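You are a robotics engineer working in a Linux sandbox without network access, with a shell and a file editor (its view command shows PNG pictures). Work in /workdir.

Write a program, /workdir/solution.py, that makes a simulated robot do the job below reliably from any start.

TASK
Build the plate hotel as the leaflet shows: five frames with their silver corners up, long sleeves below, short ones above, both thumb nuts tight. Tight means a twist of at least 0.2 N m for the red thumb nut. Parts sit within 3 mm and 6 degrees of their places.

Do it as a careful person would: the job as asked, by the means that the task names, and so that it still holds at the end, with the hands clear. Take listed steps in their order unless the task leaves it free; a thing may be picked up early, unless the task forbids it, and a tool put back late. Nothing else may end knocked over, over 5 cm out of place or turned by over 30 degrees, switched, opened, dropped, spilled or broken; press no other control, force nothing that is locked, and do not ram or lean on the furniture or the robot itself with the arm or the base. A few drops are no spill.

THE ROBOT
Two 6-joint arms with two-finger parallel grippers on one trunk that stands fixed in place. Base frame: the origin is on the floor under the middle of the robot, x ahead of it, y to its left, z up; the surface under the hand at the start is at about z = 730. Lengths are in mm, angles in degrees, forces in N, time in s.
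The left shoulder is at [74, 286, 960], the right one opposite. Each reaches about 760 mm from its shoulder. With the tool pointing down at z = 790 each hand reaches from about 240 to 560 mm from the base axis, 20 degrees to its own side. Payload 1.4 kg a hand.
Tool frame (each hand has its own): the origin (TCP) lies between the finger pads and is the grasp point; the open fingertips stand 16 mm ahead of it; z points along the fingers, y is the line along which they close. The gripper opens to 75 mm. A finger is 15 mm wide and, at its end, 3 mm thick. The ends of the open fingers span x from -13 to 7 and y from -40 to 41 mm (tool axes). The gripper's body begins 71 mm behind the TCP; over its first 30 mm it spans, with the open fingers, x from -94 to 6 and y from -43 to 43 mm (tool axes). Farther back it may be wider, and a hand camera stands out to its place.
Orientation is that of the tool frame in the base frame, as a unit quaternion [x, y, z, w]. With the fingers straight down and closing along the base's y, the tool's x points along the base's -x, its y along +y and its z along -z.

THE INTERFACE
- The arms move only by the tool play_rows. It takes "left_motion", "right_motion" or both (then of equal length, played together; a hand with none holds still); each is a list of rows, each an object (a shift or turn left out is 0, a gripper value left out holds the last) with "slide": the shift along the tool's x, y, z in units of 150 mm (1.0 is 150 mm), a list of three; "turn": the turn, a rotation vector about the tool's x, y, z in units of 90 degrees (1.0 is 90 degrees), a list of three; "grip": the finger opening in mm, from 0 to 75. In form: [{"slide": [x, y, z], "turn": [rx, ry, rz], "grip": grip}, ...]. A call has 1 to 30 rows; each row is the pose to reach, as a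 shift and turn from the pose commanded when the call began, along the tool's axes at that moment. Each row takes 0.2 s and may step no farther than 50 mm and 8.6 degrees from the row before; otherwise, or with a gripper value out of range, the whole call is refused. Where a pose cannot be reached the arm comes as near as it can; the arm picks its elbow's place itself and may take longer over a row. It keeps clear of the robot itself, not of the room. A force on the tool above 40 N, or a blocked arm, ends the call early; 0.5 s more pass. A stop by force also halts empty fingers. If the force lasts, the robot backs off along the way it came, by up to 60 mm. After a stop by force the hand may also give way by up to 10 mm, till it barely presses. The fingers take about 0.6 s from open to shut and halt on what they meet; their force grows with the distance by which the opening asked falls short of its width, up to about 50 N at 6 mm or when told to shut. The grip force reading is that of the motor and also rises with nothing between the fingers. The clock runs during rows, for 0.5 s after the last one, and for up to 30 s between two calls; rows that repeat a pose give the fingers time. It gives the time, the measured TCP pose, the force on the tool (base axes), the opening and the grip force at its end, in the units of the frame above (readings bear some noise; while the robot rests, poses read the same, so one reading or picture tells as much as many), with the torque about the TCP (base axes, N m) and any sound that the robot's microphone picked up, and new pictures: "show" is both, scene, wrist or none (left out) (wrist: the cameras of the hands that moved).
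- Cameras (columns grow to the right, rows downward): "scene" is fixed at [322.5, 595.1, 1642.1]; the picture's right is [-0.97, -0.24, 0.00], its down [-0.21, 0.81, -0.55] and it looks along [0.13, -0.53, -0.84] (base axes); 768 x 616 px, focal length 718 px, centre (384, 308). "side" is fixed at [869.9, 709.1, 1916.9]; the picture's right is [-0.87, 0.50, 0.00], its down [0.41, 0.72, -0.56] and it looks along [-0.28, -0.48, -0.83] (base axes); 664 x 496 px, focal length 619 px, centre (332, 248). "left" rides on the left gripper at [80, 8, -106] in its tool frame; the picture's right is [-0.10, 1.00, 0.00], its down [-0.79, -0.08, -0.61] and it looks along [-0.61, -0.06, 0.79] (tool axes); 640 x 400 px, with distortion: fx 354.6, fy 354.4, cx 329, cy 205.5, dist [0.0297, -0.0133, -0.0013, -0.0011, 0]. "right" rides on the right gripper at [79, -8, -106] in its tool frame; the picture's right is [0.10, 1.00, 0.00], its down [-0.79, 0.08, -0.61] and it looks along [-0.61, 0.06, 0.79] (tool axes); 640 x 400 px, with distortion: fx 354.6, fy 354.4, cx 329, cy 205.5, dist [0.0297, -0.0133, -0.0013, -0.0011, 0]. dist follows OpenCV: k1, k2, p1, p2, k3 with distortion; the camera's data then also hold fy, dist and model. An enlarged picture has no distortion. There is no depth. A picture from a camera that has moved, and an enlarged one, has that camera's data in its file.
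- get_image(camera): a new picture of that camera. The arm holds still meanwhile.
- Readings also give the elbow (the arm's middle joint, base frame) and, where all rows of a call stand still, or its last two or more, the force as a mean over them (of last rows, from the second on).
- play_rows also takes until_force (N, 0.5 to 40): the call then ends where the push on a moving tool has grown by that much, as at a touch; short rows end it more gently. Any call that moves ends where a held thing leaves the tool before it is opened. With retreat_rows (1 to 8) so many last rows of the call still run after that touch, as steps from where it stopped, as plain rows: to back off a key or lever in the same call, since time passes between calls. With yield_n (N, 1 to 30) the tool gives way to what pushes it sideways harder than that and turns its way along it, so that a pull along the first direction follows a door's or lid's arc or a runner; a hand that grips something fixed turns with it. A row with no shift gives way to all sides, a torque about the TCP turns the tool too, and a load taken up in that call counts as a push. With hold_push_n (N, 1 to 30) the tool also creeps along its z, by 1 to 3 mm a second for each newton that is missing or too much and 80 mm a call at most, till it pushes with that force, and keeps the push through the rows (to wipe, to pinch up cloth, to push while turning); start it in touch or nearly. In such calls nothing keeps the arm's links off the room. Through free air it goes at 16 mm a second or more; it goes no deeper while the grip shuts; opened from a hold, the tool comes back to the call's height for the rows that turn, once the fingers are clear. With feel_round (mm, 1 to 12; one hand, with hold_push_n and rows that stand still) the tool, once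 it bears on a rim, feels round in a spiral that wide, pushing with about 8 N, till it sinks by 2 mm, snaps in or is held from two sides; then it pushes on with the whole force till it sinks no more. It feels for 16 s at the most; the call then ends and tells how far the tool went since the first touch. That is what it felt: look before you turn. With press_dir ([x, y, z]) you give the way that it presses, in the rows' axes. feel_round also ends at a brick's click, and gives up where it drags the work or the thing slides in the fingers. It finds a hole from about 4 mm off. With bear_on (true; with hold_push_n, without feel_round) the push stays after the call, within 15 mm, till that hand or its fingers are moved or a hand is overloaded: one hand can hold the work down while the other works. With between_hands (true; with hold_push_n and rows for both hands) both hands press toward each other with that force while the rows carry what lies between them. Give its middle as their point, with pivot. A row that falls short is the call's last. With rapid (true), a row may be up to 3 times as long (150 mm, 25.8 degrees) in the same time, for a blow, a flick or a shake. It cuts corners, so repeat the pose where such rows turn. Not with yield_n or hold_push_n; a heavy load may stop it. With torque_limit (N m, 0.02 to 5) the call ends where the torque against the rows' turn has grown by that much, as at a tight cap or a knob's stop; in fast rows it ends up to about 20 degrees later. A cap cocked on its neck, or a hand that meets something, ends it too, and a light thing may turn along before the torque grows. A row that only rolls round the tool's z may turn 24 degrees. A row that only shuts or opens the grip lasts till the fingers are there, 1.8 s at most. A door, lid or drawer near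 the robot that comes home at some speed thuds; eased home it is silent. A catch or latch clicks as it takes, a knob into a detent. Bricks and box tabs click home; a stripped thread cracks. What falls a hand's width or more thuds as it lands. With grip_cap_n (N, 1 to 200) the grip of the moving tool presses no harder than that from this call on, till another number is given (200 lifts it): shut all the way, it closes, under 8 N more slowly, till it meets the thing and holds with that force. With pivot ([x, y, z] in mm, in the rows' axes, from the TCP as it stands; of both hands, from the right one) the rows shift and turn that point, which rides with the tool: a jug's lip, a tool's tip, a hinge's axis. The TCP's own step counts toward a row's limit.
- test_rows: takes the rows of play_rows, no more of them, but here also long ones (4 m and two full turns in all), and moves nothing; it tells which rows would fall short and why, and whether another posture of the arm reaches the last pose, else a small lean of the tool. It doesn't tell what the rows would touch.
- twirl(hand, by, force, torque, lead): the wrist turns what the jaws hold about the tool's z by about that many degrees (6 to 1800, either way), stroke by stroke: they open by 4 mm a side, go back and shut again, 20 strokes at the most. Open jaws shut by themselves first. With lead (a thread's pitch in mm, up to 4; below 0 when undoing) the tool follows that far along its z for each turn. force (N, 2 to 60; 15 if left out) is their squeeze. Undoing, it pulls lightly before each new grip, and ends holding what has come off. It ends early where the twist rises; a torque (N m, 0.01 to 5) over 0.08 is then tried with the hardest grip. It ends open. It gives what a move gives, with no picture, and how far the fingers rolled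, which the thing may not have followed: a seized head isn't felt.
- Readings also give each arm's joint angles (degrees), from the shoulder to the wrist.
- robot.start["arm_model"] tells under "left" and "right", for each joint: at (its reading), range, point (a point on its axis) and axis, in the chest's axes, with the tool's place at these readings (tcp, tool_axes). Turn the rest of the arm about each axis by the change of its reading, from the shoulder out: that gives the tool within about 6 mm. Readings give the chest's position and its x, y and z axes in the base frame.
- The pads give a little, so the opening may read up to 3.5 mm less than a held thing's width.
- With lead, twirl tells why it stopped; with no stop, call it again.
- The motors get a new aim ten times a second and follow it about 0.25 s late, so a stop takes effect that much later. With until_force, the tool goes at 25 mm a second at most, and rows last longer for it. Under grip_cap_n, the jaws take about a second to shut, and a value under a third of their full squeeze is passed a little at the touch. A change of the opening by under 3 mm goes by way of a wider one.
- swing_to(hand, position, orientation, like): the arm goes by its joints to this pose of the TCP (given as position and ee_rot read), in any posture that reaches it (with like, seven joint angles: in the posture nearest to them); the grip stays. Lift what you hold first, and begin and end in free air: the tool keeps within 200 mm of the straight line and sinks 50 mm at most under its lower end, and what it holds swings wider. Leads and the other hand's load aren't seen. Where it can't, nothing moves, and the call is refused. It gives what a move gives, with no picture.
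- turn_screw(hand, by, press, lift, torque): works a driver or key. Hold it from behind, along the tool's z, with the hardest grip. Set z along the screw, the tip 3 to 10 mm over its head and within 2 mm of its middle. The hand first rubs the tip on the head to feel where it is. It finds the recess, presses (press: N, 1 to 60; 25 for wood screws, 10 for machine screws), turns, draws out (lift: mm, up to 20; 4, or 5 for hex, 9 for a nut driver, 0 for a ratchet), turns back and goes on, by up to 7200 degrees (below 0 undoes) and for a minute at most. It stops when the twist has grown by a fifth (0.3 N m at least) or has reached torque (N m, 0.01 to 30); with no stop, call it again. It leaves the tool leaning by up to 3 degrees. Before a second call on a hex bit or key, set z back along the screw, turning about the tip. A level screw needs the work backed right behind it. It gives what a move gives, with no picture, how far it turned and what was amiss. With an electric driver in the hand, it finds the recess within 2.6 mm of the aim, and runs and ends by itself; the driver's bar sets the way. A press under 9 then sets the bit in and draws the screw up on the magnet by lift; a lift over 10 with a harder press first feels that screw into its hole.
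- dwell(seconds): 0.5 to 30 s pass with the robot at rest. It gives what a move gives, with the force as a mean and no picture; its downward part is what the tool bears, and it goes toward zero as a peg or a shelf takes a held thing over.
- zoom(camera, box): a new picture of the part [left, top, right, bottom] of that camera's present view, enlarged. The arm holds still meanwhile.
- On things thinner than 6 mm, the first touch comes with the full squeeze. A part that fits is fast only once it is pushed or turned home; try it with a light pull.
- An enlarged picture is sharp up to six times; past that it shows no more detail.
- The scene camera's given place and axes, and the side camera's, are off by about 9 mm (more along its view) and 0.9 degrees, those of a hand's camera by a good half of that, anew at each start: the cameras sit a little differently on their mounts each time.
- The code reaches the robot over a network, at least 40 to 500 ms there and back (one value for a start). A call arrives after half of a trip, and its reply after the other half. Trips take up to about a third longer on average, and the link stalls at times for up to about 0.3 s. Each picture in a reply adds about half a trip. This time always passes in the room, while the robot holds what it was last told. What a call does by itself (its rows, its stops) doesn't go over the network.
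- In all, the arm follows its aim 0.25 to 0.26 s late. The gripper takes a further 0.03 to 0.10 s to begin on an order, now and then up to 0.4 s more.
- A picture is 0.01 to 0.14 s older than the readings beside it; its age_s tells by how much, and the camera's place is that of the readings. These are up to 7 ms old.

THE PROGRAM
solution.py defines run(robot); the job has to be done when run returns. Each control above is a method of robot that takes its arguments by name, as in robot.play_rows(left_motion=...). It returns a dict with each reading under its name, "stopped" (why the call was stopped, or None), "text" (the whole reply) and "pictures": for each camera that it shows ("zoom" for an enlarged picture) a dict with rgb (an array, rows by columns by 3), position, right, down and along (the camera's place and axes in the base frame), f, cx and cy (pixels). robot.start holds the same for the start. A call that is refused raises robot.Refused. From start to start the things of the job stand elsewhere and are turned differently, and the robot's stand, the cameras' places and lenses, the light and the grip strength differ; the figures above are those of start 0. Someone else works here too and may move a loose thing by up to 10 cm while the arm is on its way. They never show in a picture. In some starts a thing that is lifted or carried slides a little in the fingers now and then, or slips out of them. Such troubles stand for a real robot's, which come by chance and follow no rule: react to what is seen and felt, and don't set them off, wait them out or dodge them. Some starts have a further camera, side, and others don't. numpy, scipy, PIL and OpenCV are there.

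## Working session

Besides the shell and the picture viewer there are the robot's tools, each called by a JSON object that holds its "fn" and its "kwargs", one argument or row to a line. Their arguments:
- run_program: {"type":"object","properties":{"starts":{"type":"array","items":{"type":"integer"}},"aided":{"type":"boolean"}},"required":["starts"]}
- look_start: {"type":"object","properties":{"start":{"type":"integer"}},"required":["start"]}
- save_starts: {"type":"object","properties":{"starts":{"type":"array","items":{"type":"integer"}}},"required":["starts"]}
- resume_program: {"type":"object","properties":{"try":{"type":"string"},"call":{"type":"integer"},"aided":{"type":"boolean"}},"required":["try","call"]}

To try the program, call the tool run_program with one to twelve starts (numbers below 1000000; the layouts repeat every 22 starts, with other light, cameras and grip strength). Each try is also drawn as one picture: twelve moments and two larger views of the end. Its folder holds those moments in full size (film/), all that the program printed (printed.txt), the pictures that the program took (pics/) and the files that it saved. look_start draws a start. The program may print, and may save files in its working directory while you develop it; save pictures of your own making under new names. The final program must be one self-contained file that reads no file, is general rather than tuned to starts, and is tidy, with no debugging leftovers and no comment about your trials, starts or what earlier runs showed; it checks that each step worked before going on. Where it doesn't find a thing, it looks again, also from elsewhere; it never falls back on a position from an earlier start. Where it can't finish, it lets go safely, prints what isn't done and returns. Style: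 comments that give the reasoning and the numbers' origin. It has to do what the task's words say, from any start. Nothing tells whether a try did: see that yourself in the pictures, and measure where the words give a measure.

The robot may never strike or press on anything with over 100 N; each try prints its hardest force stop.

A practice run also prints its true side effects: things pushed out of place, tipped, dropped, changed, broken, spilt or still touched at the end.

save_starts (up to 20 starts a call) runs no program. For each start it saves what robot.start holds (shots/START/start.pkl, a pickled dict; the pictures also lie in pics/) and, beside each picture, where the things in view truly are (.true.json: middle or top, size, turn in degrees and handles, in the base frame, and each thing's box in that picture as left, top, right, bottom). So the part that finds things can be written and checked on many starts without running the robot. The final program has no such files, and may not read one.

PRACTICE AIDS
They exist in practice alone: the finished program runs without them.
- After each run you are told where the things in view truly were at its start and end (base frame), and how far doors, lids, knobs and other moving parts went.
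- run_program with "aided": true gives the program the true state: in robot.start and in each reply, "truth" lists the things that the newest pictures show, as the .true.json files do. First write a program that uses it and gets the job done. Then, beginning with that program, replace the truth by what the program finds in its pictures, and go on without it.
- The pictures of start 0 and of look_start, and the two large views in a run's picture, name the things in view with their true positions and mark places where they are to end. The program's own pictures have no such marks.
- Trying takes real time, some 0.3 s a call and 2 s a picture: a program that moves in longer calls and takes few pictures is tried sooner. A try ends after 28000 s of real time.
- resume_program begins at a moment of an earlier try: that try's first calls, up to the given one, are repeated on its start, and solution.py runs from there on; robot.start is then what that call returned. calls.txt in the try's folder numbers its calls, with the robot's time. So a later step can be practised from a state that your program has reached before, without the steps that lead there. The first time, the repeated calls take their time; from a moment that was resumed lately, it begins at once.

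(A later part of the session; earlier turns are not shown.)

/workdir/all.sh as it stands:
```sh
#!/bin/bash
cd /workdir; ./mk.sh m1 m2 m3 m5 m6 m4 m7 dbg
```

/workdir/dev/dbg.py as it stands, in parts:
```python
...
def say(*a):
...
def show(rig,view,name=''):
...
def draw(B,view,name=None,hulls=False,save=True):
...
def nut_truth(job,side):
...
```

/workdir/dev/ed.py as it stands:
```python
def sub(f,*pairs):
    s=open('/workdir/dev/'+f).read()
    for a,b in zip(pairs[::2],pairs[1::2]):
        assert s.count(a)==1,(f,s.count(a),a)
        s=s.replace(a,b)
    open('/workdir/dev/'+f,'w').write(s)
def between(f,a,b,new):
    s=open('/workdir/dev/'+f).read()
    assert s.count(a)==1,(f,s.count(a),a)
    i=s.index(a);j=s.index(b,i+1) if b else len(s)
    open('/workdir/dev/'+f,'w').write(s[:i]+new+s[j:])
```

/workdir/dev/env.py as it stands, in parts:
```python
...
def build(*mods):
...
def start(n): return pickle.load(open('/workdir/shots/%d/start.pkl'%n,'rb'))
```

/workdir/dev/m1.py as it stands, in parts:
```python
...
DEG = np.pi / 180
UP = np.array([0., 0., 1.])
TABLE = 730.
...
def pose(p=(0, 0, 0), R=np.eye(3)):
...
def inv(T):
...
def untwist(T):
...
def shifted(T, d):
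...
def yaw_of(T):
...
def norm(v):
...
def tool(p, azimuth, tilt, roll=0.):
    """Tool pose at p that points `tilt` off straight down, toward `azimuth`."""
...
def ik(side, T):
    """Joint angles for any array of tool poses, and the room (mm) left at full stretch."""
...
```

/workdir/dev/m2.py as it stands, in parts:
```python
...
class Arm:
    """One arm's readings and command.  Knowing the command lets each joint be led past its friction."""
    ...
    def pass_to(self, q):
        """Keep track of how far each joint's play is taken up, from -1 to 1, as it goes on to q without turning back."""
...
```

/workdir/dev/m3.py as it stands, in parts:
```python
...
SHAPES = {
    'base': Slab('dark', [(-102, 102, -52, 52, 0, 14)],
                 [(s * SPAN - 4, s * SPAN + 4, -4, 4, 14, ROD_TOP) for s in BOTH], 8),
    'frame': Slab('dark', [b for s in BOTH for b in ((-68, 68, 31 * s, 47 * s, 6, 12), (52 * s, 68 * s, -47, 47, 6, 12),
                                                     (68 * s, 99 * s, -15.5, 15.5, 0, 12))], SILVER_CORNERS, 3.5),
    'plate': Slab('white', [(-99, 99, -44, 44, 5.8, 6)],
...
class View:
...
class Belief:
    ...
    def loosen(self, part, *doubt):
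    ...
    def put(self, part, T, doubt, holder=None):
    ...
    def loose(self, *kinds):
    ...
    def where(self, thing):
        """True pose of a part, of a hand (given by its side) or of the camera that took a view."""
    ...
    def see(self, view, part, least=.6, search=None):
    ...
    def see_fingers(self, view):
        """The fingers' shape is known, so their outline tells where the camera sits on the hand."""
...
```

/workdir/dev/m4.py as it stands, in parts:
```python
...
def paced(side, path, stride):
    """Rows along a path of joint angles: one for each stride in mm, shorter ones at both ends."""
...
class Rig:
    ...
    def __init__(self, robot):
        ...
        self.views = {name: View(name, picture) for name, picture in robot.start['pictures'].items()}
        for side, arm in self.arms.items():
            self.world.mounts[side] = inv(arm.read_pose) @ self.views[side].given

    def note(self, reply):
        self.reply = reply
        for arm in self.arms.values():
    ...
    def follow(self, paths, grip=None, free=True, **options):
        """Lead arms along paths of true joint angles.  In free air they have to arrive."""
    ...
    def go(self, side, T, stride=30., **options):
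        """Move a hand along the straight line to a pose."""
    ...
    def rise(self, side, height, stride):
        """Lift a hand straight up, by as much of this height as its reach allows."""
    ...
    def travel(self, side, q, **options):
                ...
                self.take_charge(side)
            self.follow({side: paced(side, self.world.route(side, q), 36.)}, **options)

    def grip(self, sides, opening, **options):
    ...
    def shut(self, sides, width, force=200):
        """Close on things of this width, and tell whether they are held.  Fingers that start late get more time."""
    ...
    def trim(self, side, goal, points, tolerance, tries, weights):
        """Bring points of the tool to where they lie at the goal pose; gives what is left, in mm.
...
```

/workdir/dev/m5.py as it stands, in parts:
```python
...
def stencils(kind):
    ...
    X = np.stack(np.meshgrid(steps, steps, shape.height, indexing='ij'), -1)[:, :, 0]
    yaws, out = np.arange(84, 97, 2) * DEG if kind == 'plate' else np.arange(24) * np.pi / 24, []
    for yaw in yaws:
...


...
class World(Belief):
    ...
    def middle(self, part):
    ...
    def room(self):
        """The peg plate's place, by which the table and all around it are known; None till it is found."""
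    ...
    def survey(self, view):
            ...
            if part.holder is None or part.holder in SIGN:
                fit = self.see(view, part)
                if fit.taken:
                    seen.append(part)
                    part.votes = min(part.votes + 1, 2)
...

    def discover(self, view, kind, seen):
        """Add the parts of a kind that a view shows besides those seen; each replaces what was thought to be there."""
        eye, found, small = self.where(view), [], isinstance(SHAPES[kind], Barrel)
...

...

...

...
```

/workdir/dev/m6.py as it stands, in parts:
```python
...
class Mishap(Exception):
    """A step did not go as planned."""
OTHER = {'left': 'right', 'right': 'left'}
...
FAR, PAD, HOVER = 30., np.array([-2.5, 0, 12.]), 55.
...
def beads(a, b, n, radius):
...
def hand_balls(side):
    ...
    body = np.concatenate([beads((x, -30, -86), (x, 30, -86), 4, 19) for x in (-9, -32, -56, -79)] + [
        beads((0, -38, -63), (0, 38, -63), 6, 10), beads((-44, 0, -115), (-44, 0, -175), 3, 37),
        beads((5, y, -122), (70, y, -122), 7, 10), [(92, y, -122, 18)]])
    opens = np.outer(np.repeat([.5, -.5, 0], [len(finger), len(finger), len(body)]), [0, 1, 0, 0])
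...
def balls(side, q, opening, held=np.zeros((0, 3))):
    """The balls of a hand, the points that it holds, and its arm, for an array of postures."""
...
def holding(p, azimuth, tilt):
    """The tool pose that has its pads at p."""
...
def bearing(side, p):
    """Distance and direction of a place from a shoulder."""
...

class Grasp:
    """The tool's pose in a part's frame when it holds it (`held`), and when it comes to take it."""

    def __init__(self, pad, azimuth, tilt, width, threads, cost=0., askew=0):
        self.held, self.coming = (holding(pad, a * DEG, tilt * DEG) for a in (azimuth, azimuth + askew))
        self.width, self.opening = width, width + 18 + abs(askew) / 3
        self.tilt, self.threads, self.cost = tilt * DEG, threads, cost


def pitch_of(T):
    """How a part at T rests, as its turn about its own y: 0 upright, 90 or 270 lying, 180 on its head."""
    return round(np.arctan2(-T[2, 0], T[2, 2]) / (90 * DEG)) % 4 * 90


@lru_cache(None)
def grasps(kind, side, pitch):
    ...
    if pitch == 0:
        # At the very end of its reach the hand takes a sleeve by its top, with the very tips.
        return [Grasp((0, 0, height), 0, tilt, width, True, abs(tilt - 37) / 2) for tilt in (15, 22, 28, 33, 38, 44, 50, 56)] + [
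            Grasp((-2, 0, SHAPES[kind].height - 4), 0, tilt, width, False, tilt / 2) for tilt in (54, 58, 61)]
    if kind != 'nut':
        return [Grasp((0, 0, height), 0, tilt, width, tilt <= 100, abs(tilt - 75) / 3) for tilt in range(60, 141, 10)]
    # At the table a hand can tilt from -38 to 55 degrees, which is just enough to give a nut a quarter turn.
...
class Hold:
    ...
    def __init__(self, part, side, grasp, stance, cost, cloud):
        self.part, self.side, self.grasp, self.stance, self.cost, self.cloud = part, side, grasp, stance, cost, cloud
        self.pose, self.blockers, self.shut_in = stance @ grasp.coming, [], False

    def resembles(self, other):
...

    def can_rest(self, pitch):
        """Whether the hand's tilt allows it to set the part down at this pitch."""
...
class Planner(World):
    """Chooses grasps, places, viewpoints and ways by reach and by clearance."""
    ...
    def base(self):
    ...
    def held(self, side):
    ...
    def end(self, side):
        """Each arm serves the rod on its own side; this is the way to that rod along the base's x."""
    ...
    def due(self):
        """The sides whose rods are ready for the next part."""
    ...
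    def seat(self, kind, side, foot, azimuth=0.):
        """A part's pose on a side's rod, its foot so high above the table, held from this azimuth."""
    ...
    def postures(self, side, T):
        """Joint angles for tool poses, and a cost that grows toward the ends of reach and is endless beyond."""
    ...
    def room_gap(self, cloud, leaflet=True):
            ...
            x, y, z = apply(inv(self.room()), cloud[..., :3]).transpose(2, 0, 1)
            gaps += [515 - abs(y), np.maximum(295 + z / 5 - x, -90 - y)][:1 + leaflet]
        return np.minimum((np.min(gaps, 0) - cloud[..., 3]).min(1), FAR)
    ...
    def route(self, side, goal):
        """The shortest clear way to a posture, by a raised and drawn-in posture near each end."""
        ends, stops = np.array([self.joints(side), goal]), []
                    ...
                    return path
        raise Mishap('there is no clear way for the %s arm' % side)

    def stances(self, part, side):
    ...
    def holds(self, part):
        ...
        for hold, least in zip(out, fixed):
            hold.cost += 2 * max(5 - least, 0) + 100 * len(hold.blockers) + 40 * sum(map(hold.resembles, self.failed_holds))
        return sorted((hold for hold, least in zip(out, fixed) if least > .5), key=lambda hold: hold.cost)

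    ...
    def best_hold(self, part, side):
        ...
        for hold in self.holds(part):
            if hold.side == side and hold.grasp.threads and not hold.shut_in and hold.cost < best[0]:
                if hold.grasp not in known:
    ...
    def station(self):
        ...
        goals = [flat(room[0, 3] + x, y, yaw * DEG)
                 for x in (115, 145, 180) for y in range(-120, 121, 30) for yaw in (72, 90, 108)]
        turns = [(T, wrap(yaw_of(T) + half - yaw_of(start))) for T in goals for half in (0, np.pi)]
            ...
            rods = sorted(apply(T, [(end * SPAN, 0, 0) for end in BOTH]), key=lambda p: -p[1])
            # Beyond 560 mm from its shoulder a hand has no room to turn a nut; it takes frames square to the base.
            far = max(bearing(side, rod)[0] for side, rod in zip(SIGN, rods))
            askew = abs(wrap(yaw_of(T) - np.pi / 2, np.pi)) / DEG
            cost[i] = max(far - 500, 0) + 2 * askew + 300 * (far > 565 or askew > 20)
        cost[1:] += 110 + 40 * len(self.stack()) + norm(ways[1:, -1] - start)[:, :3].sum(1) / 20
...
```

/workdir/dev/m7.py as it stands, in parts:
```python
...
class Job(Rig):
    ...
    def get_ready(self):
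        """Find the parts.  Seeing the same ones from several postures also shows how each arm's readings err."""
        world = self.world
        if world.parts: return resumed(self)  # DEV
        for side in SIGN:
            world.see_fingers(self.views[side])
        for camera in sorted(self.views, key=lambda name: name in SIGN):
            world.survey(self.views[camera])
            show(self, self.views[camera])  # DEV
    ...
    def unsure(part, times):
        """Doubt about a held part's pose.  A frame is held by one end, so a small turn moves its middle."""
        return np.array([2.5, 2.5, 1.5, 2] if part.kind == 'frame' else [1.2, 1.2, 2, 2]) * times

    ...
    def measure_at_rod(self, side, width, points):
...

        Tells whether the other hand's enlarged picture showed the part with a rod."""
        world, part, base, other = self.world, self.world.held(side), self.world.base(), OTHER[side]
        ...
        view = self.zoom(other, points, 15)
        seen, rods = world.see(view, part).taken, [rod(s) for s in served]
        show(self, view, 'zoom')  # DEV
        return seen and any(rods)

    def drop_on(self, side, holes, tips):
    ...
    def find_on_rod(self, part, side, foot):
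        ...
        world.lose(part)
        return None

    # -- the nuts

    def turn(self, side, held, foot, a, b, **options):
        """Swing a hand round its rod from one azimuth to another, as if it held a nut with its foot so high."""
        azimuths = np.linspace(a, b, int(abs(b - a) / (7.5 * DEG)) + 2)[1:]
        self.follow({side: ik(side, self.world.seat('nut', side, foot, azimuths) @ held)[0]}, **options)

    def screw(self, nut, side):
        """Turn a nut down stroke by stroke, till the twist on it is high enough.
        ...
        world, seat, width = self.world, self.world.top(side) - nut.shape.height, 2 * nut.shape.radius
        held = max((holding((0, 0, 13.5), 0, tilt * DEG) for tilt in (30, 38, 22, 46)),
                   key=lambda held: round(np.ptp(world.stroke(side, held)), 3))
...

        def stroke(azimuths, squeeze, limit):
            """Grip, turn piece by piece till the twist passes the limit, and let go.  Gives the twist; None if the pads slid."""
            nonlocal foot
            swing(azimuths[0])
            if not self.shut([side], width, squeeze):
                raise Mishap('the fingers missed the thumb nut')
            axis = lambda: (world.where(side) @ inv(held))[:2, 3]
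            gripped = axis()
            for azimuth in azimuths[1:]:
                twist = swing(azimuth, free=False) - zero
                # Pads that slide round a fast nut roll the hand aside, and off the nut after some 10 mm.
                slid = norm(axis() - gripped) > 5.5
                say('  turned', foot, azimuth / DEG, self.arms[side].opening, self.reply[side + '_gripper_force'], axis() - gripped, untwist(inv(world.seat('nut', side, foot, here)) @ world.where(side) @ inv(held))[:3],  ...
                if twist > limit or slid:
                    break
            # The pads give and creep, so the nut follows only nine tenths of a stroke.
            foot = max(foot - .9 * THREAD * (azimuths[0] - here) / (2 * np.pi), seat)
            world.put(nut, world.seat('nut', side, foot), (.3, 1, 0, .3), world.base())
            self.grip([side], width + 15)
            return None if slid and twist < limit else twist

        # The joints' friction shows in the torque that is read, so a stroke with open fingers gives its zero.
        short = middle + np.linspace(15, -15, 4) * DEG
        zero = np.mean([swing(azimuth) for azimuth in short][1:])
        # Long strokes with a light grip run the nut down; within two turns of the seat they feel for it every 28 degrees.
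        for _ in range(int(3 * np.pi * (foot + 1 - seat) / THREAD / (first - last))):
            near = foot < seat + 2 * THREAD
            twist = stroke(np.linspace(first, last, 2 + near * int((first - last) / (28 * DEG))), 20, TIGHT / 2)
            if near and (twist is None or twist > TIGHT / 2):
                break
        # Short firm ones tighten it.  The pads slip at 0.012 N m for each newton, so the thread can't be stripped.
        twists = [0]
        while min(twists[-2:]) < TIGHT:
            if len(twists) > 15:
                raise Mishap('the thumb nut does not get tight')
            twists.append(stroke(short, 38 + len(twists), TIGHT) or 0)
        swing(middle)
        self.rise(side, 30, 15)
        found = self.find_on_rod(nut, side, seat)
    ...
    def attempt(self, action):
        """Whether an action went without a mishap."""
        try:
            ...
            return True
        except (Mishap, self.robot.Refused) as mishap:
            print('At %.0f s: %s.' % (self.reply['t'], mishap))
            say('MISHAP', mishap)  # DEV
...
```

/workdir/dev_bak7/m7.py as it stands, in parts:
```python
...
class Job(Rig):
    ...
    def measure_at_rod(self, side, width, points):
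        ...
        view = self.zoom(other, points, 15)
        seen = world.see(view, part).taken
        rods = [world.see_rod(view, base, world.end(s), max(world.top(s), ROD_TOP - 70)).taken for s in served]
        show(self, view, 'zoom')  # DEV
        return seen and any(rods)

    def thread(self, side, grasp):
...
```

```bash
cd /workdir; grep -v "trim\|   pic" runs/021_start4/say.txt | cut -c1-220 | sed -n 1,140p
```

```text
  41.9 STATE 26 0 True
  41.9 station 2 [ 583.34 -120.  ] 90.0 583.97 best 583.97 stay 1310.4 [('frame', array([ 577., -279.]), 6.0), ('short', array([ 656., -141.]), 3.0)]
  41.9 fetch to [380. -20. 730.] 45.0 0
  41.9 take short right [ 655.47 -141.01  729.73] cost 2.79 tilt 38.0 width 18.0 pitch 0
  59.1   shut 16.8 51.8
  73.5 STATE 43 0 True
  73.5 station 2 [ 584.01 -120.  ] 90.0 563.22 best 563.22 stay 1311.75 [('frame', array([ 578., -278.]), 6.0)]
  73.5 fetch to [ 480. -380.  730.] -135.0 0
  73.5 take frame right [ 578.49 -278.13  729.97] cost 6.25 tilt 40.02 width 47 pitch 0
  81.3   way up frame 0.81 0.67
  90.1   shut 46.2 51.9
 103.0 STATE 62 0 True
 103.0 station 2 [ 583.61 -120.  ] 90.0 539.75 best 539.75 stay 1311.07 []
 103.0 drag [610.79   4.97 730.05] 95.2 [ 583.61 -120.    730.  ] 90.0 [(array([84.,  0., 90.,  1.]), 64, 0), (array([-84.,   0.,  90.,   1.]), 58, 0)]
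 123.0   dragged [ 0.56 -1.35  0.04] 0.1 [ 609.05 -109.3   819.27] [597.83  59.44 818.51]
 125.0   dragged [-1.35 -5.9   0.02] -0.0 [ 602.38 -135.82  819.19] [594.72  32.58 818.38]
 127.2   dragged [-1.11 -5.82  0.01] 0.49 [ 592.71 -167.36  818.97] [590.32   1.47 818.99]
 129.5   dragged [-0.97 -3.88  0.  ] -0.17 [ 584.82 -200.17  818.92] [584.33 -32.07 819.09]
 134.2 STATE 80 0 True
 134.2 station 0 [ 587.46 -113.69] 90.63 459.61 best 459.61 stay 459.61 [('short', array([701.,   9.]), 34.0)]
 134.2 fetch to [380.  40. 730.] -45.0 0
 134.2 take short left [700.48   9.14 729.78] cost 34.23 tilt 54.0 width 18.0 pitch 0
 152.6   shut 16.8 51.5
 167.7 STATE 99 0 True
 167.7 station 0 [ 587.11 -112.55] 90.6 421.57 best 421.57 stay 421.57 []
 167.7 take frame right [ 483.98 -379.57  729.99] cost 7.15 tilt 40.26 width 47 pitch 0
 180.7   way up frame 0.82 0.68
 189.7 MISHAP the fingers do not get round the frame
 189.7 STATE 110 0 False
 196.1 STATE 114 0 True
 196.1 station 0 [ 586.94 -112.49] 90.55 421.37 best 421.37 stay 421.37 []
 196.1 take frame right [430.89 282.73 729.99] cost 17.92 tilt 50.01 width 47 pitch 0
 204.7   way up frame 0.85 0.47
 210.5   shut 46.5 52.5
 231.6   left 0.93 moved 6.93
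 236.2   left 1.05 moved 1.12
 238.2    sank [  1.06   0.63 -11.65   1.29   0.61 -14.34] [-0.05  1.28  0.16  0.03  0.44 -0.17]
 238.2    sank [  1.06   0.63 -11.65   1.29   0.61 -14.34] [-0.05  1.28  0.16  0.03  0.44 -0.17]
 238.2    sank [  1.06   0.63 -11.65   1.29   0.61 -14.34] [-0.05  1.28  0.16  0.03  0.44 -0.17]
 238.2    sank [  1.06   0.63 -11.65   1.29   0.61 -14.34] [-0.05  1.28  0.16  0.03  0.44 -0.17]
 238.2   sunk [  1.06   0.63 -11.65   1.29   0.61 -14.34] [-0.05  1.28  0.16  0.03  0.44 -0.17]
 243.7 MISHAP stopped in row 19 (right hand): the arm was blocked; the commanded pose is now the measured one
 243.7 STATE 144 0 False
 247.2   TEXT  [[1.0, 0.0, 0.0], [0.0, 1.0, 0.0], [0.0, 0.0, 1.0]] | heard: thud | stops so far: 1 | stopped in row 6 (right hand): the held thing left the tool; the commanded pose is now the measured one
 247.2 MISHAP stopped in row 6 (right hand): the held thing left the tool; the commanded pose is now the measured one
 247.2 STATE 147 0 False
 257.2 STATE 152 0 True
 350.9 STATE 221 0 True
 350.9 station 0 [ 617.5  -122.78] 116.93 479.05 best 479.05 stay 479.05 []
 350.9 take frame right [ 484.71 -378.98  730.01] cost 49.73 tilt 45.24 width 47 pitch 0
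 365.6   way up frame 0.81 0.66
 375.4   shut 46.2 52.5
 394.5   left 1.46 moved 8.29
 397.6   left 0.69 moved 2.36
 399.4    sank [  0.39   0.03 -13.81   0.51   0.01  -8.84] [-0.01  1.71  0.15  0.1   0.04 -0.13]
 399.4    sank [  0.39   0.03 -13.81   0.51   0.01  -8.84] [-0.01  1.71  0.15  0.1   0.04 -0.13]
 399.4    sank [  0.39   0.03 -13.81   0.51   0.01  -8.84] [-0.01  1.71  0.15  0.1   0.04 -0.13]
 399.4    sank [  0.39   0.03 -13.81   0.51   0.01  -8.84] [-0.01  1.71  0.15  0.1   0.04 -0.13]
 399.4   sunk [  0.39   0.03 -13.81   0.51   0.01  -8.84] [-0.01  1.71  0.15  0.1   0.04 -0.13]
 402.9   down to 99.45 seat 14 99.85 [ 0.1  -0.25  0.53 -0.34  0.14  0.11]
 412.7 MISHAP the frame is not seen on its seat
 412.7 STATE 259 0 False
 421.8 STATE 263 0 True
 507.2 STATE 332 0 True
 507.2 station 0 [ 618.5  -123.37] 117.45 480.88 best 480.88 stay 480.88 []
 507.2 MISHAP a frame cannot be fetched
 507.2 STATE 333 0 False
 539.2 STATE 337 0 True
 543.7   found at 10.79 14
 619.0 STATE 404 1 True
 619.0 station 0 [ 618.17 -123.18] 117.44 480.48 best 480.48 stay 480.48 []
 619.0 take long right [ 459.76 -151.21  729.48] cost 7.77 tilt 50.0 width 18.0 pitch 0
 638.0   shut 16.8 51.8
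 650.5   left 0.68 moved 0.0
 652.9    sank [  0.22  -0.21 -10.92] [-0.07  1.46  0.34 -0.27 -0.08 -0.05]
 652.9    sank [  0.22  -0.21 -10.92] [-0.07  1.46  0.34 -0.27 -0.08 -0.05]
 652.9   sunk [  0.22  -0.21 -10.92] [-0.07  1.46  0.34 -0.27 -0.08 -0.05]
 657.1 MISHAP stopped in row 18 (right hand): the force on the tool passed its limit at 40 N (the readings are from after the stop); the commanded pose is now the measured one
 657.1 STATE 425 1 False
 681.2 STATE 436 1 True
 756.6 STATE 501 1 True
 756.6 station 0 [ 618.51 -123.43] 117.62 481.14 best 481.14 stay 481.14 []
 756.6 take long right [ 456.58 -150.04  729.41] cost 8.31 tilt 50.0 width 18.0 pitch 0
 775.4   shut 16.8 51.8
 790.6   left 0.46 moved 2.76
 792.2    sank [  0.31  -0.23 -13.13] [-0.    1.25  0.21 -0.13 -0.13  0.03]
 792.2    sank [  0.31  -0.23 -13.13] [-0.    1.25  0.21 -0.13 -0.13  0.03]
 792.2   sunk [  0.31  -0.23 -13.13] [-0.    1.25  0.21 -0.13 -0.13  0.03]
 796.6 MISHAP stopped in row 18 (right hand): the force on the tool passed its limit at 40 N (the readings are from after the stop); the commanded pose is now the measured one
 796.6 STATE 524 1 False
 820.4 STATE 535 1 True
 896.1 STATE 600 1 True
 896.1 station 0 [ 618.9  -123.39] 117.86 481.76 best 481.76 stay 481.76 []
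 896.1 take long right [ 455.52 -146.95  729.4 ] cost 8.31 tilt 50.0 width 18.0 pitch 0
 915.3   shut 16.8 52.3
 929.5   left 0.65 moved 3.08
 931.1    sank [ 0.78  0.13 -9.87] [-0.07  1.48  0.34 -0.19 -0.08 -0.05]
 931.1    sank [ 0.78  0.13 -9.87] [-0.07  1.48  0.34 -0.19 -0.08 -0.05]
 931.1   sunk [ 0.78  0.13 -9.87] [-0.07  1.48  0.34 -0.19 -0.08 -0.05]
 935.6   down to 26.5 seat 26 67.58 [ 0.    4.71  0.03 -2.56  0.   -0.02]
 945.9   found at 29.77 26
 945.9 STATE 628 2 True
 945.9 station 0 [ 619.29 -123.17] 117.62 481.64 best 481.64 stay 481.64 []
 945.9 take long left [386.99  95.32 729.88] cost 8.14 tilt 50.0 width 18.0 pitch 0
 961.8   shut 16.8 51.4
 986.5   left 0.73 moved 0.53
 988.1    sank [ 1.38 -0.53 -1.53] [ 0.05  2.11  0.65 -0.25  0.08 -0.01]
 990.8    sank [ -1.05   1.19 -26.28] [0.07 1.22 0.99 3.17 0.07 0.07]
 990.8   sunk [ -1.05   1.19 -26.28] [0.07 1.22 0.99 3.17 0.07 0.07]
 994.5   down to 81.59 seat 26 80.78 [ 0.18 -0.11 -0.1  -0.01 -0.02  0.03]
1001.2   found at 30.93 26
1001.2 STATE 662 3 True
1001.2 station 0 [ 618.77 -122.97] 117.76 481.29 best 481.29 stay 481.29 []
1001.2 MISHAP a frame cannot be fetched
1001.2 STATE 663 3 False
1033.3 STATE 668 3 True
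1120.6 STATE 737 3 True
1120.6 station 0 [ 619.28 -123.5 ] 118.23 482.61 best 482.61 stay 482.61 []
1120.6 MISHAP a frame cannot be fetched
1120.6 STATE 738 3 False
1153.6 STATE 742 3 True
1239.2 STATE 811 3 True
1239.2 station 0 [ 619.27 -123.58] 118.21 482.63 best 482.63 stay 482.63 []
1239.2 MISHAP a frame cannot be fetched
1239.2 STATE 812 3 False
1271.9 STATE 816 3 True
1357.5 STATE 885 3 True
1357.5 station 0 [ 619.31 -123.64] 118.23 482.72 best 482.72 stay 482.72 []
1357.5 MISHAP a frame cannot be fetched
1357.5 STATE 886 3 False
1391.3 STATE 890 3 True
1479.2 STATE 959 3 True
1479.2 station 0 [ 619.28 -123.68] 118.26 482.76 best 482.76 stay 482.76 []
1479.2 MISHAP a frame cannot be fetched
1479.2 STATE 960 3 False
1512.3 STATE 964 3 True
1595.7 STATE 1033 3 True
1595.7 station 0 [ 619.27 -123.78] 118.21 482.73 best 482.73 stay 482.73 []
1595.7 MISHAP a frame cannot be fetched
1627.9 END cpu 465.27
```

```bash
cd /workdir; grep -n "" runs/021_start13/say.txt | grep -v trim | sed -n '/not where/,+0p;/take frame/p' | cut -c1-200 | tail -20; ls runs/021_start13/pics | tail -5; cat runs/021_start13/pics/$(ls runs/021_start13/pics | tail -2 | head -1) | head -c 900; cd dev; python3 lay.py 4; cat env.py; cat util.py | head -30
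```

```text
44: 100.4 take frame right [ 509.37 -338.58  729.99] cost 6.47 tilt 40.02 width 47 pitch 0
132: 244.5 take frame left [383.95 217.32 729.97] cost 7.25 tilt 40.0 width 47 pitch 0
207: 379.6 take frame left [517.84 165.32 729.93] cost 6.33 tilt 40.02 width 47 pitch 0
281: 506.9 take frame left [648.23 164.22 730.  ] cost 6.75 tilt 40.03 width 47 pitch 0
354: 625.2 take frame right [ 736.71 -347.29  729.88] cost 21.64 tilt 50.01 width 47 pitch 0
356: 635.4 MISHAP the frame is not where it was
361: 642.0 take frame right [ 736.63 -347.26  730.  ] cost 61.43 tilt 50.0 width 47 pitch 0
363: 647.0 MISHAP the frame is not where it was
368: 653.6 take frame right [ 736.6  -347.28  730.  ] cost 101.41 tilt 50.0 width 47 pitch 0
370: 658.6 MISHAP the frame is not where it was
375: 664.2 take frame right [ 736.61 -347.29  730.  ] cost 141.43 tilt 50.0 width 47 pitch 0
377: 669.3 MISHAP the frame is not where it was
382: 674.9 take frame right [ 736.58 -347.31  730.  ] cost 181.39 tilt 50.0 width 47 pitch 0
384: 680.0 MISHAP the frame is not where it was
389: 685.6 take frame right [ 736.58 -347.31  730.  ] cost 221.4 tilt 50.0 width 47 pitch 0
396: 696.0 take frame right [ 736.58 -347.31  730.  ] cost 261.4 tilt 50.0 width 47 pitch 0
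398: 701.0 MISHAP the frame is not where it was
489_scene.png
495_scene.json
495_scene.png
498_right.json
498_right.png
{"position": [586.4, -261.2, 811.8], "right": [0.8474, 0.5147, -0.1303], "down": [0.1441, 0.0133, 0.9895], "along": [0.511, -0.8573, -0.0629], "f": 354.6, "cx": 329.0, "cy": 205.5, "fy": 354.4, "dist": [0.0297, -0.0133, -0.0013, -0.0011, 0], "model": "radial", "age_s": 0.083}4 base 602,-1,837 y-86; long 751,-75,750 y-103; long 430,-89,756 y31; long 380,93,750 y-137; long 449,-155,750 y46; frame 676,243,739 y-90; frame 757,-284,739 y-18; frame 561,256,739 y-92; frame 565,-283,739 y-94; frame 427,279,739 y-83; nut 509,-457,738 y-170; nut 406,-329,738 y-130; short 457,-275,742 y-122; short 385,-281,742 y-75; short 692,3,742 y121; short 645,-146,742 y-125
import sys,pickle,json,glob,time
sys.path.insert(0,'/workdir/dev')
def build(*mods):
    g={}
    for m in mods: exec(compile(open('/workdir/dev/%s.py'%m).read(),m+'.py','exec'),g)
    return g
def start(n): return pickle.load(open('/workdir/shots/%d/start.pkl'%n,'rb'))
import json, numpy as np, cv2, pickle
from PIL import Image
def load(path):
    p=json.load(open(path.replace('.png','.json')))
    p={k:(np.array(v) if isinstance(v,list) else v) for k,v in p.items()}
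    p['rgb']=np.array(Image.open(path).convert('RGB')); return p
def proj(p,X):
    X=np.asarray(X,float)-p['position']; z=X@p['along']
    x=(X@p['right'])/z;y=(X@p['down'])/z
    if p.get('dist') is not None:
        k1,k2,p1,p2,k3=p['dist'];r=x*x+y*y;g=1+k1*r+k2*r*r
        x,y=x*g+2*p1*x*y+p2*(r+2*x*x),y*g+p1*(r+2*y*y)+2*p2*x*y
    return np.stack([p['cx']+p['f']*x,p['cy']+p.get('fy',p['f'])*y],-1)
def back(p,uv,z):
    d=p['along']+p['right']*(uv[0]-p['cx'])/p['f']+p['down']*(uv[1]-p['cy'])/p['f']
    return p['position']+d*(z-p['position'][2])/d[2]
def plots(grid,path,w=290,h=200):
    """grid[row][col] = list of (x,y) series"""
    M=np.full((len(grid)*h,max(map(len,grid))*w,3),255,np.uint8);cols=[(0,0,200),(220,0,0),(0,150,0),(200,120,0),(150,0,150),(0,150,150)]
    for i,row in enumerate(grid):
        for j,ser in enumerate(row):
            xs=np.concatenate([s[0] for s in ser]);ys=np.concatenate([s[1] for s in ser])
            x0,x1,y0,y1=xs.min(),xs.max()+1e-9,ys.min(),ys.max()+1e-9
            f=lambda x,y:(int(j*w+42+(x-x0)/(x1-x0)*(w-50)),int(i*h+h-18-(y-y0)/(y1-y0)*(h-26)))
            cv2.rectangle(M,f(x0,y0),f(x1,y1),(200,200,200))
            if y0<0<y1: cv2.line(M,f(x0,0),f(x1,0),(200,200,200))
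            for k,s in enumerate(ser):
                P=[f(a,b) for a,b in zip(s[0],s[1])]
                if len(s)<3: cv2.polylines(M,[np.array(P)],False,cols[k%6],1,cv2.LINE_AA)
                for p in P: cv2.circle(M,p,2,cols[k%6],-1)
```

```bash
cd /workdir/dev; rm -f nuttruth; cat > /tmp/e1.py <<'EOF'
from ed import *
sub('m6.py',"515 - abs(y)","488 - abs(y)",
"""        beads((0, -38, -63), (0, 38, -63), 6, 10), beads((-44, 0, -115), (-44, 0, -175), 3, 37),
        beads((5, y, -122), (70, y, -122), 7, 10), [(92, y, -122, 18)]])""",
"""        beads((0, -38, -63), (0, 38, -63), 6, 10), beads((-89, -38, -76), (-89, 38, -76), 13, 10),
        beads((-44, 0, -115), (-44, 0, -175), 3, 37), beads((5, y, -122), (70, y, -122), 7, 10), [(92, y, -122, 18)]])""",
"Beyond 560 mm from","Beyond 585 mm from","far > 565","far > 585",
"for x in (115, 145, 180)","for x in (110, 145, 180)",
"""        self.pose, self.blockers, self.shut_in = stance @ grasp.coming, [], False
""","""        self.pose, self.blockers, self.shut_in, self.failures = stance @ grasp.coming, [], False, 0
""",
"""            hold.cost += 2 * max(5 - least, 0) + 100 * len(hold.blockers) + 40 * sum(map(hold.resembles, self.failed_holds))
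""","""            hold.failures = sum(map(hold.resembles, self.failed_holds))
            hold.cost += 2 * max(5 - least, 0) + 100 * len(hold.blockers) + 40 * hold.failures
""",
"if hold.side == side and hold.grasp.threads and not hold.shut_in and hold.cost < best[0]:",
"if hold.side == side and hold.grasp.threads and not hold.shut_in and hold.failures < 3 and hold.cost < best[0]:",
"""        raise Mishap('there is no clear way for the %s arm' % side)
""","""        return None
""",
'''"""The shortest clear way to a posture, by a raised and drawn-in posture near each end."""''',
'''"""The shortest clear way to a posture, by a raised and drawn-in posture near each end; None if there is none."""''')
sub('m4.py',"""            self.follow({side: paced(side, self.world.route(side, q), 36.)}, **options)
""","""            path = self.world.route(side, q)
            if path is None:
                self.rise(side, 50, 12)
                path = self.world.route(side, q)
            if path is None:
                raise Mishap('there is no clear way for the %s arm' % side)
            self.follow({side: paced(side, path, 36.)}, **options)
""")
sub('m5.py',"""                fit = self.see(view, part)
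                if fit.taken:
""","""                fit = self.see(view, part)
                if fit.taken or self.trace_down(view, part):
""","""    def discover(self, view, kind, seen):
""","""    def trace_down(self, view, part):
        \"\"\"Whether a loose flat part is seen near where it was believed to be: it may have been pushed.\"\"\"
        if part.holder is not None or part.shape.colour != 'dark':
            return False
        before = self.P.copy()
        self.loosen(part, 12, .5, 7, .05)
        seen = self.see(view, part, .8).taken
        self.P = self.P if seen else before
        return seen

    def discover(self, view, kind, seen):
""")
sub('m7.py',"""        seen, rods = world.see(view, part).taken, [rod(s) for s in served]
        show(self, view, 'zoom')  # DEV
        return seen and any(rods)
""","""        seen = world.see(view, part).taken
        landmarks = [world.see(view, cue, .7).taken for cue in cues if kind == 'nut'] + [rod(s) for s in served]
        show(self, view, 'zoom')  # DEV
        return seen and any(landmarks)
""".replace("if kind ==","if part.kind =="),
"Tells whether the other hand's enlarged picture showed the part with a rod.","Tells whether the other hand's enlarged picture showed the part with a rod, or a nut with the frame under it.",
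"""        for side, arm in self.arms.items():
            part = world.held(side)
            if part:
                skin""","""        for side, arm in self.arms.items():
            part = world.held(side)
            if part:
                self.park(OTHER[side])
                skin""",
"except (Mishap, self.robot.Refused) as mishap:\n","except Exception as mishap:\n            if not isinstance(mishap, (Mishap, self.robot.Refused)): import traceback; say('CRASH', traceback.format_exc())  # DEV\n",
'''"""Whether an action went without a mishap."""''','''"""Whether an action went without a mishap.  Whatever went wrong, the hands are still to be brought clear."""''',
"""        world = self.world
        for side in world.due()[:1""","""        world = self.world
        for side in SIGN if kind in world.fallen else ():
            # What made the part fall may have pushed the base, too.
            world.base().votes = 1
            self.look_from(side, LOOKOUTS[1])
        for side in world.due()[:1""")
between('m7.py',"    def turn(self, side, held","    def screw(",'''    def turn(self, side, held, foot, a, b, **options):
        """Swing a hand round its rod from one azimuth to another, as if it held a nut with its foot so high."""
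        path = ik(side, self.world.seat('nut', side, foot, np.linspace(a, b, 25)) @ held)[0]
        self.follow({side: paced(side, path, 30.)}, **options)

''')
sub('m7.py',"holding((0, 0, 13.5), 0, tilt * DEG) for tilt in (30, 38, 22, 46)","holding((0, 0, 15), 0, tilt * DEG) for tilt in (30, 38, 22, 46, 52)")
between('m7.py',"        def stroke(azimuths, squeeze, limit):","        swing(middle)\n",'''        def stroke(azimuths, squeeze, limit):
            """Grip, turn piece by piece till the twist passes the limit, and let go.  Gives the twist and whether the pads slid."""
            nonlocal foot
            swing(azimuths[0])
            self.trim(side, world.seat('nut', side, foot, here) @ held, [PAD], 2, 2, (1, 1, 1))
            if not self.shut([side], width, squeeze):
                raise Mishap('the fingers missed the thumb nut')
            axis = lambda: (world.where(side) @ inv(held))[:2, 3]
            gripped = axis()
            for azimuth in azimuths[1:]:
                twist = swing(azimuth, free=False) - zero
                # Pads that slide round a fast nut roll the hand aside, and off the nut after some 10 mm.
                slid = norm(axis() - gripped) > 5.5
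                say('  turned', foot, azimuth / DEG, self.arms[side].opening, self.reply[side + '_gripper_force'], axis() - gripped, untwist(inv(world.seat('nut', side, foot, here)) @ world.where(side) @ inv(held))[:3], 'twist', twist, zero, nut_truth(self, side) if len(azimuths) > 2 else '')  # DEV
                if twist > limit or slid:
                    break
            # The pads give and creep, so the nut follows only nine tenths of a stroke.
            foot = max(foot - .9 * THREAD * (azimuths[0] - here) / (2 * np.pi), seat)
            world.put(nut, world.seat('nut', side, foot), (.3, 1, 0, .3), world.base())
            self.grip([side], width + 15)
            return twist, slid

        # The twist grows by 0.007 N m a degree once the nut is down, so it is read every 30 degrees, or every 10 near the end.
        long, short = np.linspace(first, last, 2 + int((first - last) / (30.1 * DEG))), middle + np.linspace(15, -15, 4) * DEG
        # The joints' friction shows in the torque that is read, so a stroke with open fingers gives its zero.
        zero = np.mean([swing(azimuth) for azimuth in short][1:])
        # Long strokes with a light grip run the nut down, short firm ones tighten it.
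        # The pads slip at 0.012 N m for each newton, so the thread can't be stripped.
        resisted, confirmed = False, 0
        for _ in range(12 + int(3 * np.pi * (foot + 1 - seat) / THREAD / (first - last))):
            twist, slid = stroke(short, 40, TIGHT) if resisted else stroke(long, 20, TIGHT / 2)
            confirmed = (confirmed + 1) * (resisted and twist > TIGHT)
            resisted = slid or twist > TIGHT / 2
            if confirmed == 2:
                break
        else:
            raise Mishap('the thumb nut does not get tight')
''')
EOF
python3 /tmp/e1.py 2>&1 || (cp /tmp/e1.py ./_e.py; python3 _e.py); rm -f _e.py; cd ..; ./all.sh; grep -n "turned" runs/021_start3/say.txt runs/021_start12/say.txt | tail -12 | cut -c1-200
```

```text
Traceback (most recent call last):
  File "/tmp/e1.py", line 1, in <module>
    from ed import *
ModuleNotFoundError: No module named 'ed'
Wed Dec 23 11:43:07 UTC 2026
runs/021_start12/say.txt:640:1667.2   turned 202.96 -8.3 26.7 16.6 [-1.76 -0.44] [-2.38 -0.24 -3.19] twist 0.04 0.04 [(940.0, -6.0), (940.0, 71.0)]
runs/021_start12/say.txt:641:1669.4   turned 202.96 -32.3 26.4 16.2 [-1.72 -0.83] [-1.84 -1.49 -3.91] twist 0.0 0.04 [(940.0, -6.0), (940.0, 47.0)]
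runs/021_start12/say.txt:642:1671.7   turned 202.96 -56.3 26.4 16.2 [-1.65 -1.5 ] [-0.48 -2.42 -4.15] twist 0.03 0.04 [(940.0, -6.0), (940.0, 23.0)]
runs/021_start12/say.txt:643:1674.0   turned 202.96 -80.3 26.7 16.4 [ 0.13 -1.66] [ 1.01 -0.67 -4.07] twist -0.01 0.04 [(940.0, -6.0), (940.0, 0.0)]
runs/021_start12/say.txt:644:1684.4   turned 202.59 15.7 26.4 16.3 [-0.99  0.41] [-0.28  1.04 -1.43] twist 0.03 0.04 [(940.0, -6.0), (940.0, -23.0)]
runs/021_start12/say.txt:645:1686.7   turned 202.59 -8.3 26.4 16.3 [-1.36 -0.36] [-0.93  0.02 -1.84] twist 0.03 0.04 [(940.0, -6.0), (940.0, -47.0)]
runs/021_start12/say.txt:646:1689.1   turned 202.59 -32.3 26.4 16.7 [-1.73 -1.67] [-0.46 -1.67 -2.53] twist 0.1 0.04 [(940.0, -6.0), (940.0, -71.0)]
runs/021_start12/say.txt:647:1691.4   turned 202.59 -56.3 26.4 16.3 [-2.28 -1.92] [ 0.16 -2.31 -2.43] twist 0.23 0.04 [(940.0, -6.0), (940.0, -91.0)]
runs/021_start12/say.txt:648:1699.4   turned 202.29 -15.3 26.1 32.3 [-0.05 -0.9 ] [ 0.12 -0.31 -2.37] twist 0.28 0.04 [(940.0, -6.0), (940.0, -100.0)]
runs/021_start12/say.txt:649:1701.2   turned 202.29 -25.3 26.1 32.3 [-1.09 -1.44] [-0.54 -1.22 -2.84] twist 0.27 0.04 [(940.0, -6.0), (940.0, -105.0)]
runs/021_start12/say.txt:650:1703.2   turned 202.29 -35.3 26.1 31.8 [-1.94 -1.41] [-1.03 -1.75 -2.87] twist 0.43 0.04 [(940.0, -6.0), (940.0, -111.0)]
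runs/021_start12/say.txt:651:1710.2   turned 202.19 -15.3 26.1 31.4 [ 0.2  -1.49] [ 0.69 -0.73 -1.6 ] twist 0.43 0.04 [(940.0, -6.0), (940.0, -112.0)]
```

```bash
cd /workdir/dev; cat > c1.py <<'EOF'
from env import *
g=build('m1','m2','m3','m5','m6','m4','m7','dbg');globals().update(g)
st=start(4);arms={k:Arm(k,st) for k in SIGN};w=Planner(arms)
for kind in('long','short','nut'):
  H=SHAPES[kind].height
  for tilt,roll,padx,dz in [(54,0,-2,4),(58,0,-2,4),(61,0,-2,4),(64,0,-2,4),(64,20,-2,4),(64,-20,-2,4),(66,30,-2,4),(66,-30,-2,4),(66,40,-2,4),(66,-40,-2,4),(70,40,-2,4),(70,-40,-2,4),(70,-50,-2,4),(75,-60,-2,4),(75,60,-2,4)]:
    best=0
    for r in range(660,790):
        T=tool([60+r+padx,-300,TABLE+H-dz],0,tilt*DEG,roll*DEG)@pose(-PAD)
        q,c=w.postures('right',np.array([T,shifted(T,HOVER*UP)]))
        if np.isfinite(c).all(): best=r;cl=w.room_gap(balls('right',q[:1],36))[0]
    print(kind,tilt,roll,best,round(cl,1))
EOF
python3 c1.py; for n in 4 26; do python3 - <<EOF
import json,glob,pickle
s=pickle.load(open('/workdir/shots/$n/start.pkl','rb'));print({k:s[k] for k in s if 'chest' in k})
for f in glob.glob('/workdir/shots/$n/pics/*scene.true.json'):
    j=json.load(open(f));print([ (t['name'],t['centre']) for t in (j if isinstance(j,list) else j['things']) if 'long' in t['name']])
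EOF
done; cd /workdir; python3 - <<'EOF'
import sys;sys.path.insert(0,'dev')
from st import *
import glob
for r in sorted(glob.glob('runs/021_*')):
    j=state(r[5:],60);w=j.world
    print(r,w.room()[:2,3],yaw_of(w.room())/DEG,[(p.kind,round(min(bearing(s,w.middle(p))[0] for s in SIGN))) for p in w.parts if min(bearing(s,w.middle(p))[0] for s in SIGN)>640])
EOF
```

```text
long 54 0 713 20.3
long 58 0 727 8.9
long 61 0 735 0.3
long 64 0 742 -8.2
long 64 20 743 -5.8
long 64 -20 743 -0.3
long 66 30 748 -6.4
long 66 -30 748 1.8
long 66 40 749 1.1
long 66 -40 749 11.7
long 70 40 755 -9.6
long 70 -40 755 1.2
long 70 -50 756 13.2
long 75 -60 761 12.4
long 75 60 761 -0.5
short 54 0 714 4.3
short 58 0 726 -7.1
short 61 0 733 -15.7
short 64 0 740 -24.2
short 64 20 741 -21.8
short 64 -20 741 -16.3
short 66 30 746 -22.4
short 66 -30 746 -14.2
short 66 40 746 -14.9
short 66 -40 746 -4.3
short 70 40 752 -25.6
short 70 -40 752 -14.8
short 70 -50 753 -2.8
short 75 -60 757 -3.6
short 75 60 757 -16.5
nut 54 0 714 -3.7
nut 58 0 725 -15.1
nut 61 0 733 -23.7
nut 64 0 739 -32.2
nut 64 20 740 -29.8
nut 64 -20 740 -24.3
nut 66 30 744 -30.4
nut 66 -30 744 -22.2
nut 66 40 745 -22.9
nut 66 -40 745 -12.3
nut 70 40 751 -33.6
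nut 70 -40 751 -22.8
nut 70 -50 751 -10.8
nut 75 -60 755 -11.6
nut 75 60 755 -24.5
{'chest position': [-0.1, -0.0, 960.1], 'chest axes': [[1.0, -0.0004, 0.0], [0.0004, 1.0, 0.0], [0.0, 0.0, 1.0]]}
[('long sleeve', [751.0, -75.0, 750.0]), ('long sleeve', [430.0, -89.0, 756.0]), ('long sleeve', [380.0, 93.0, 750.0]), ('long sleeve', [449.0, -155.0, 750.0])]
{'chest position': [0.0, 0.1, 960.1], 'chest axes': [[1.0, -0.0004, 0.0], [0.0004, 1.0, 0.0], [0.0, 0.0, 1.0]]}
[('long sleeve', [751.0, -75.0, 750.0]), ('long sleeve', [430.0, -89.0, 756.0]), ('long sleeve', [380.0, 93.0, 750.0]), ('long sleeve', [449.0, -155.0, 750.0])]
runs/021_start0 [411.76  22.82] -1.4077326664793333 [('frame', 664)]
runs/021_start1 [411.    31.69] 0.10922029783448163 [('frame', 711), ('long', 673)]
runs/021_start12 [407.05  15.47] -2.3686528852886872 [('long', 646)]
runs/021_start13 [431.16 -65.32] 0.5919562170402504 [('frame', 680), ('long', 695)]
runs/021_start15 [419.39  29.7 ] -0.4060608516943963 [('frame', 730)]
runs/021_start16 [417.87  29.92] -0.15478649750087137 [('long', 657)]
runs/021_start3 [352.96 -74.15] -0.8388877807815445 [('frame', 686)]
runs/021_start4 [468.38 -17.47] 0.7057702022158737 [('frame', 710), ('long', 738), ('short', 703)]
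runs/021_start6 [365.27  27.47] -0.04137456951906291 [('long', 663)]
runs/021_start8 [402.5  19.5] -1.7890886170348828 [('frame', 697)]
```

```bash
cd /workdir/dev; python3 - <<'EOF'
from ed import *
between('m6.py',"class Grasp:","def pitch_of",'''class Grasp:
    """The tool's pose in a part's frame when it holds it (`held`), and when it comes to take it.

    The two differ where the hand comes askew or rolled: the pads then turn the part as they shut."""

    def __init__(self, pad, azimuth, tilt, width, threads, cost=0., askew=0, roll=0):
        self.coming = tool(pad, (azimuth + askew) * DEG, tilt * DEG, roll * DEG) @ pose(-PAD)
        self.tilt = np.arctan2(np.sin(tilt * DEG) * np.cos(roll * DEG), np.cos(tilt * DEG))
        self.held = holding(pad, azimuth * DEG, self.tilt)
        self.width, self.opening = width, width + 18 + abs(askew + roll) / 3
        self.threads, self.cost = threads, cost


''')
sub('m6.py',"""        # At the very end of its reach the hand takes a sleeve by its top, with the very tips.
""","""        # At the very end of its reach the hand takes a sleeve by its top, rolled to keep its camera off the table.
""","""Grasp((-2, 0, SHAPES[kind].height - 4), 0, tilt, width, False, tilt / 2) for tilt in (54, 58, 61)]""",
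"""Grasp((-2, 0, SHAPES[kind].height - 4), 0, tilt, width, False, tilt / 2 + roll / 2, roll=roll * SIGN[side])
            for tilt, roll in ((54, 0), (58, 0), (61, 0), (64, 35), (66, 45), (70, 55))]""",
"(0, 0, height), 0, tilt, width, tilt <= 100","(0, 0, height), 0, tilt, width, tilt <= 100")
sub('m6.py',"    def can_rest(self, pitch):","    def can_rest(self, pitch):")
EOF
grep -n "\.tilt" m6.py m7.py | cut -c1-170; cat > c2.py <<'EOF'
from st import *
import util
run='021_start13';j=state(run,625);w=j.world
fs=sorted(glob.glob('/workdir/runs/%s/pics/*right.png'%run))
print(fs[-8:])
for f in fs[-7:-5]:
    j=state(run,625);w=j.world
    p=util.load(f);v=View('right',p);a=w.arms['right'];a.q=ik('right',v.given@inv(w.mounts['right']))[0];a.pass_to(a.q);a.opening=65
    part=min(w.loose('frame'),key=lambda p:norm(w.middle(p)[:2]-[736,-347]));print(w.middle(part))
    w.loosen(part,3,.3,3,.3);w.see_fingers(v);seen=w.survey(v);print(part in seen,w.middle(part),[(p.kind,round(f.good,2),round(f.share,2)) for p,f in FITS if p is part])
    cv2.imwrite('/tmp/m.png',draw(w,v,save=False)[...,::-1])
EOF
rm -f /tmp/m.png; python3 c2.py
```

```text
m6.py:98:        self.side, self.pad, self.tilt, self.aside = side, np.array([end * SPAN, 0, height, 1]), tilt * DEG, aside * DEG
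m6.py:104:        return tool(pads - back * about(2, azimuth)[..., 0] + back / 3 * UP, azimuth, self.tilt) @ pose(-PALM)
m6.py:114:        self.tilt = np.arctan2(np.sin(tilt * DEG) * np.cos(roll * DEG), np.cos(tilt * DEG))
m6.py:115:        self.held = holding(pad, azimuth * DEG, self.tilt)
m6.py:163:        return pitch == pitch_of(self.stance) or -39 * DEG < wrap(self.grasp.tilt - pitch * DEG) < 56 * DEG
m7.py:187:        say('drag', way[0, :3, 3], yaw_of(way[0]) / DEG, way[-1, :3, 3], yaw_of(way[-1]) / DEG, [(h.pad, round(h.tilt / DEG), round(h.aside / DEG)) for h in hau
['/workdir/runs/021_start13/pics/438_right.png', '/workdir/runs/021_start13/pics/449_right.png', '/workdir/runs/021_start13/pics/455_right.png', '/workdir/runs/021_start13/pics/463_right.png', '/workdir/runs/021_start13/pics/471_right.png', '/workdir/runs/021_start13/pics/478_right.png', '/workdir/runs/021_start13/pics/485_right.png', '/workdir/runs/021_start13/pics/498_right.png']
[ 736.78 -347.22  735.89]
False [ 736.78 -347.22  735.89] [('frame', 0.0, 0.0), ('frame', 0.0, 0.0)]
[ 736.78 -347.22  735.89]
True [ 726.57 -330.86  735.11] [('frame', 0.0, 0.58), ('frame', 0.83, 0.58)]
```

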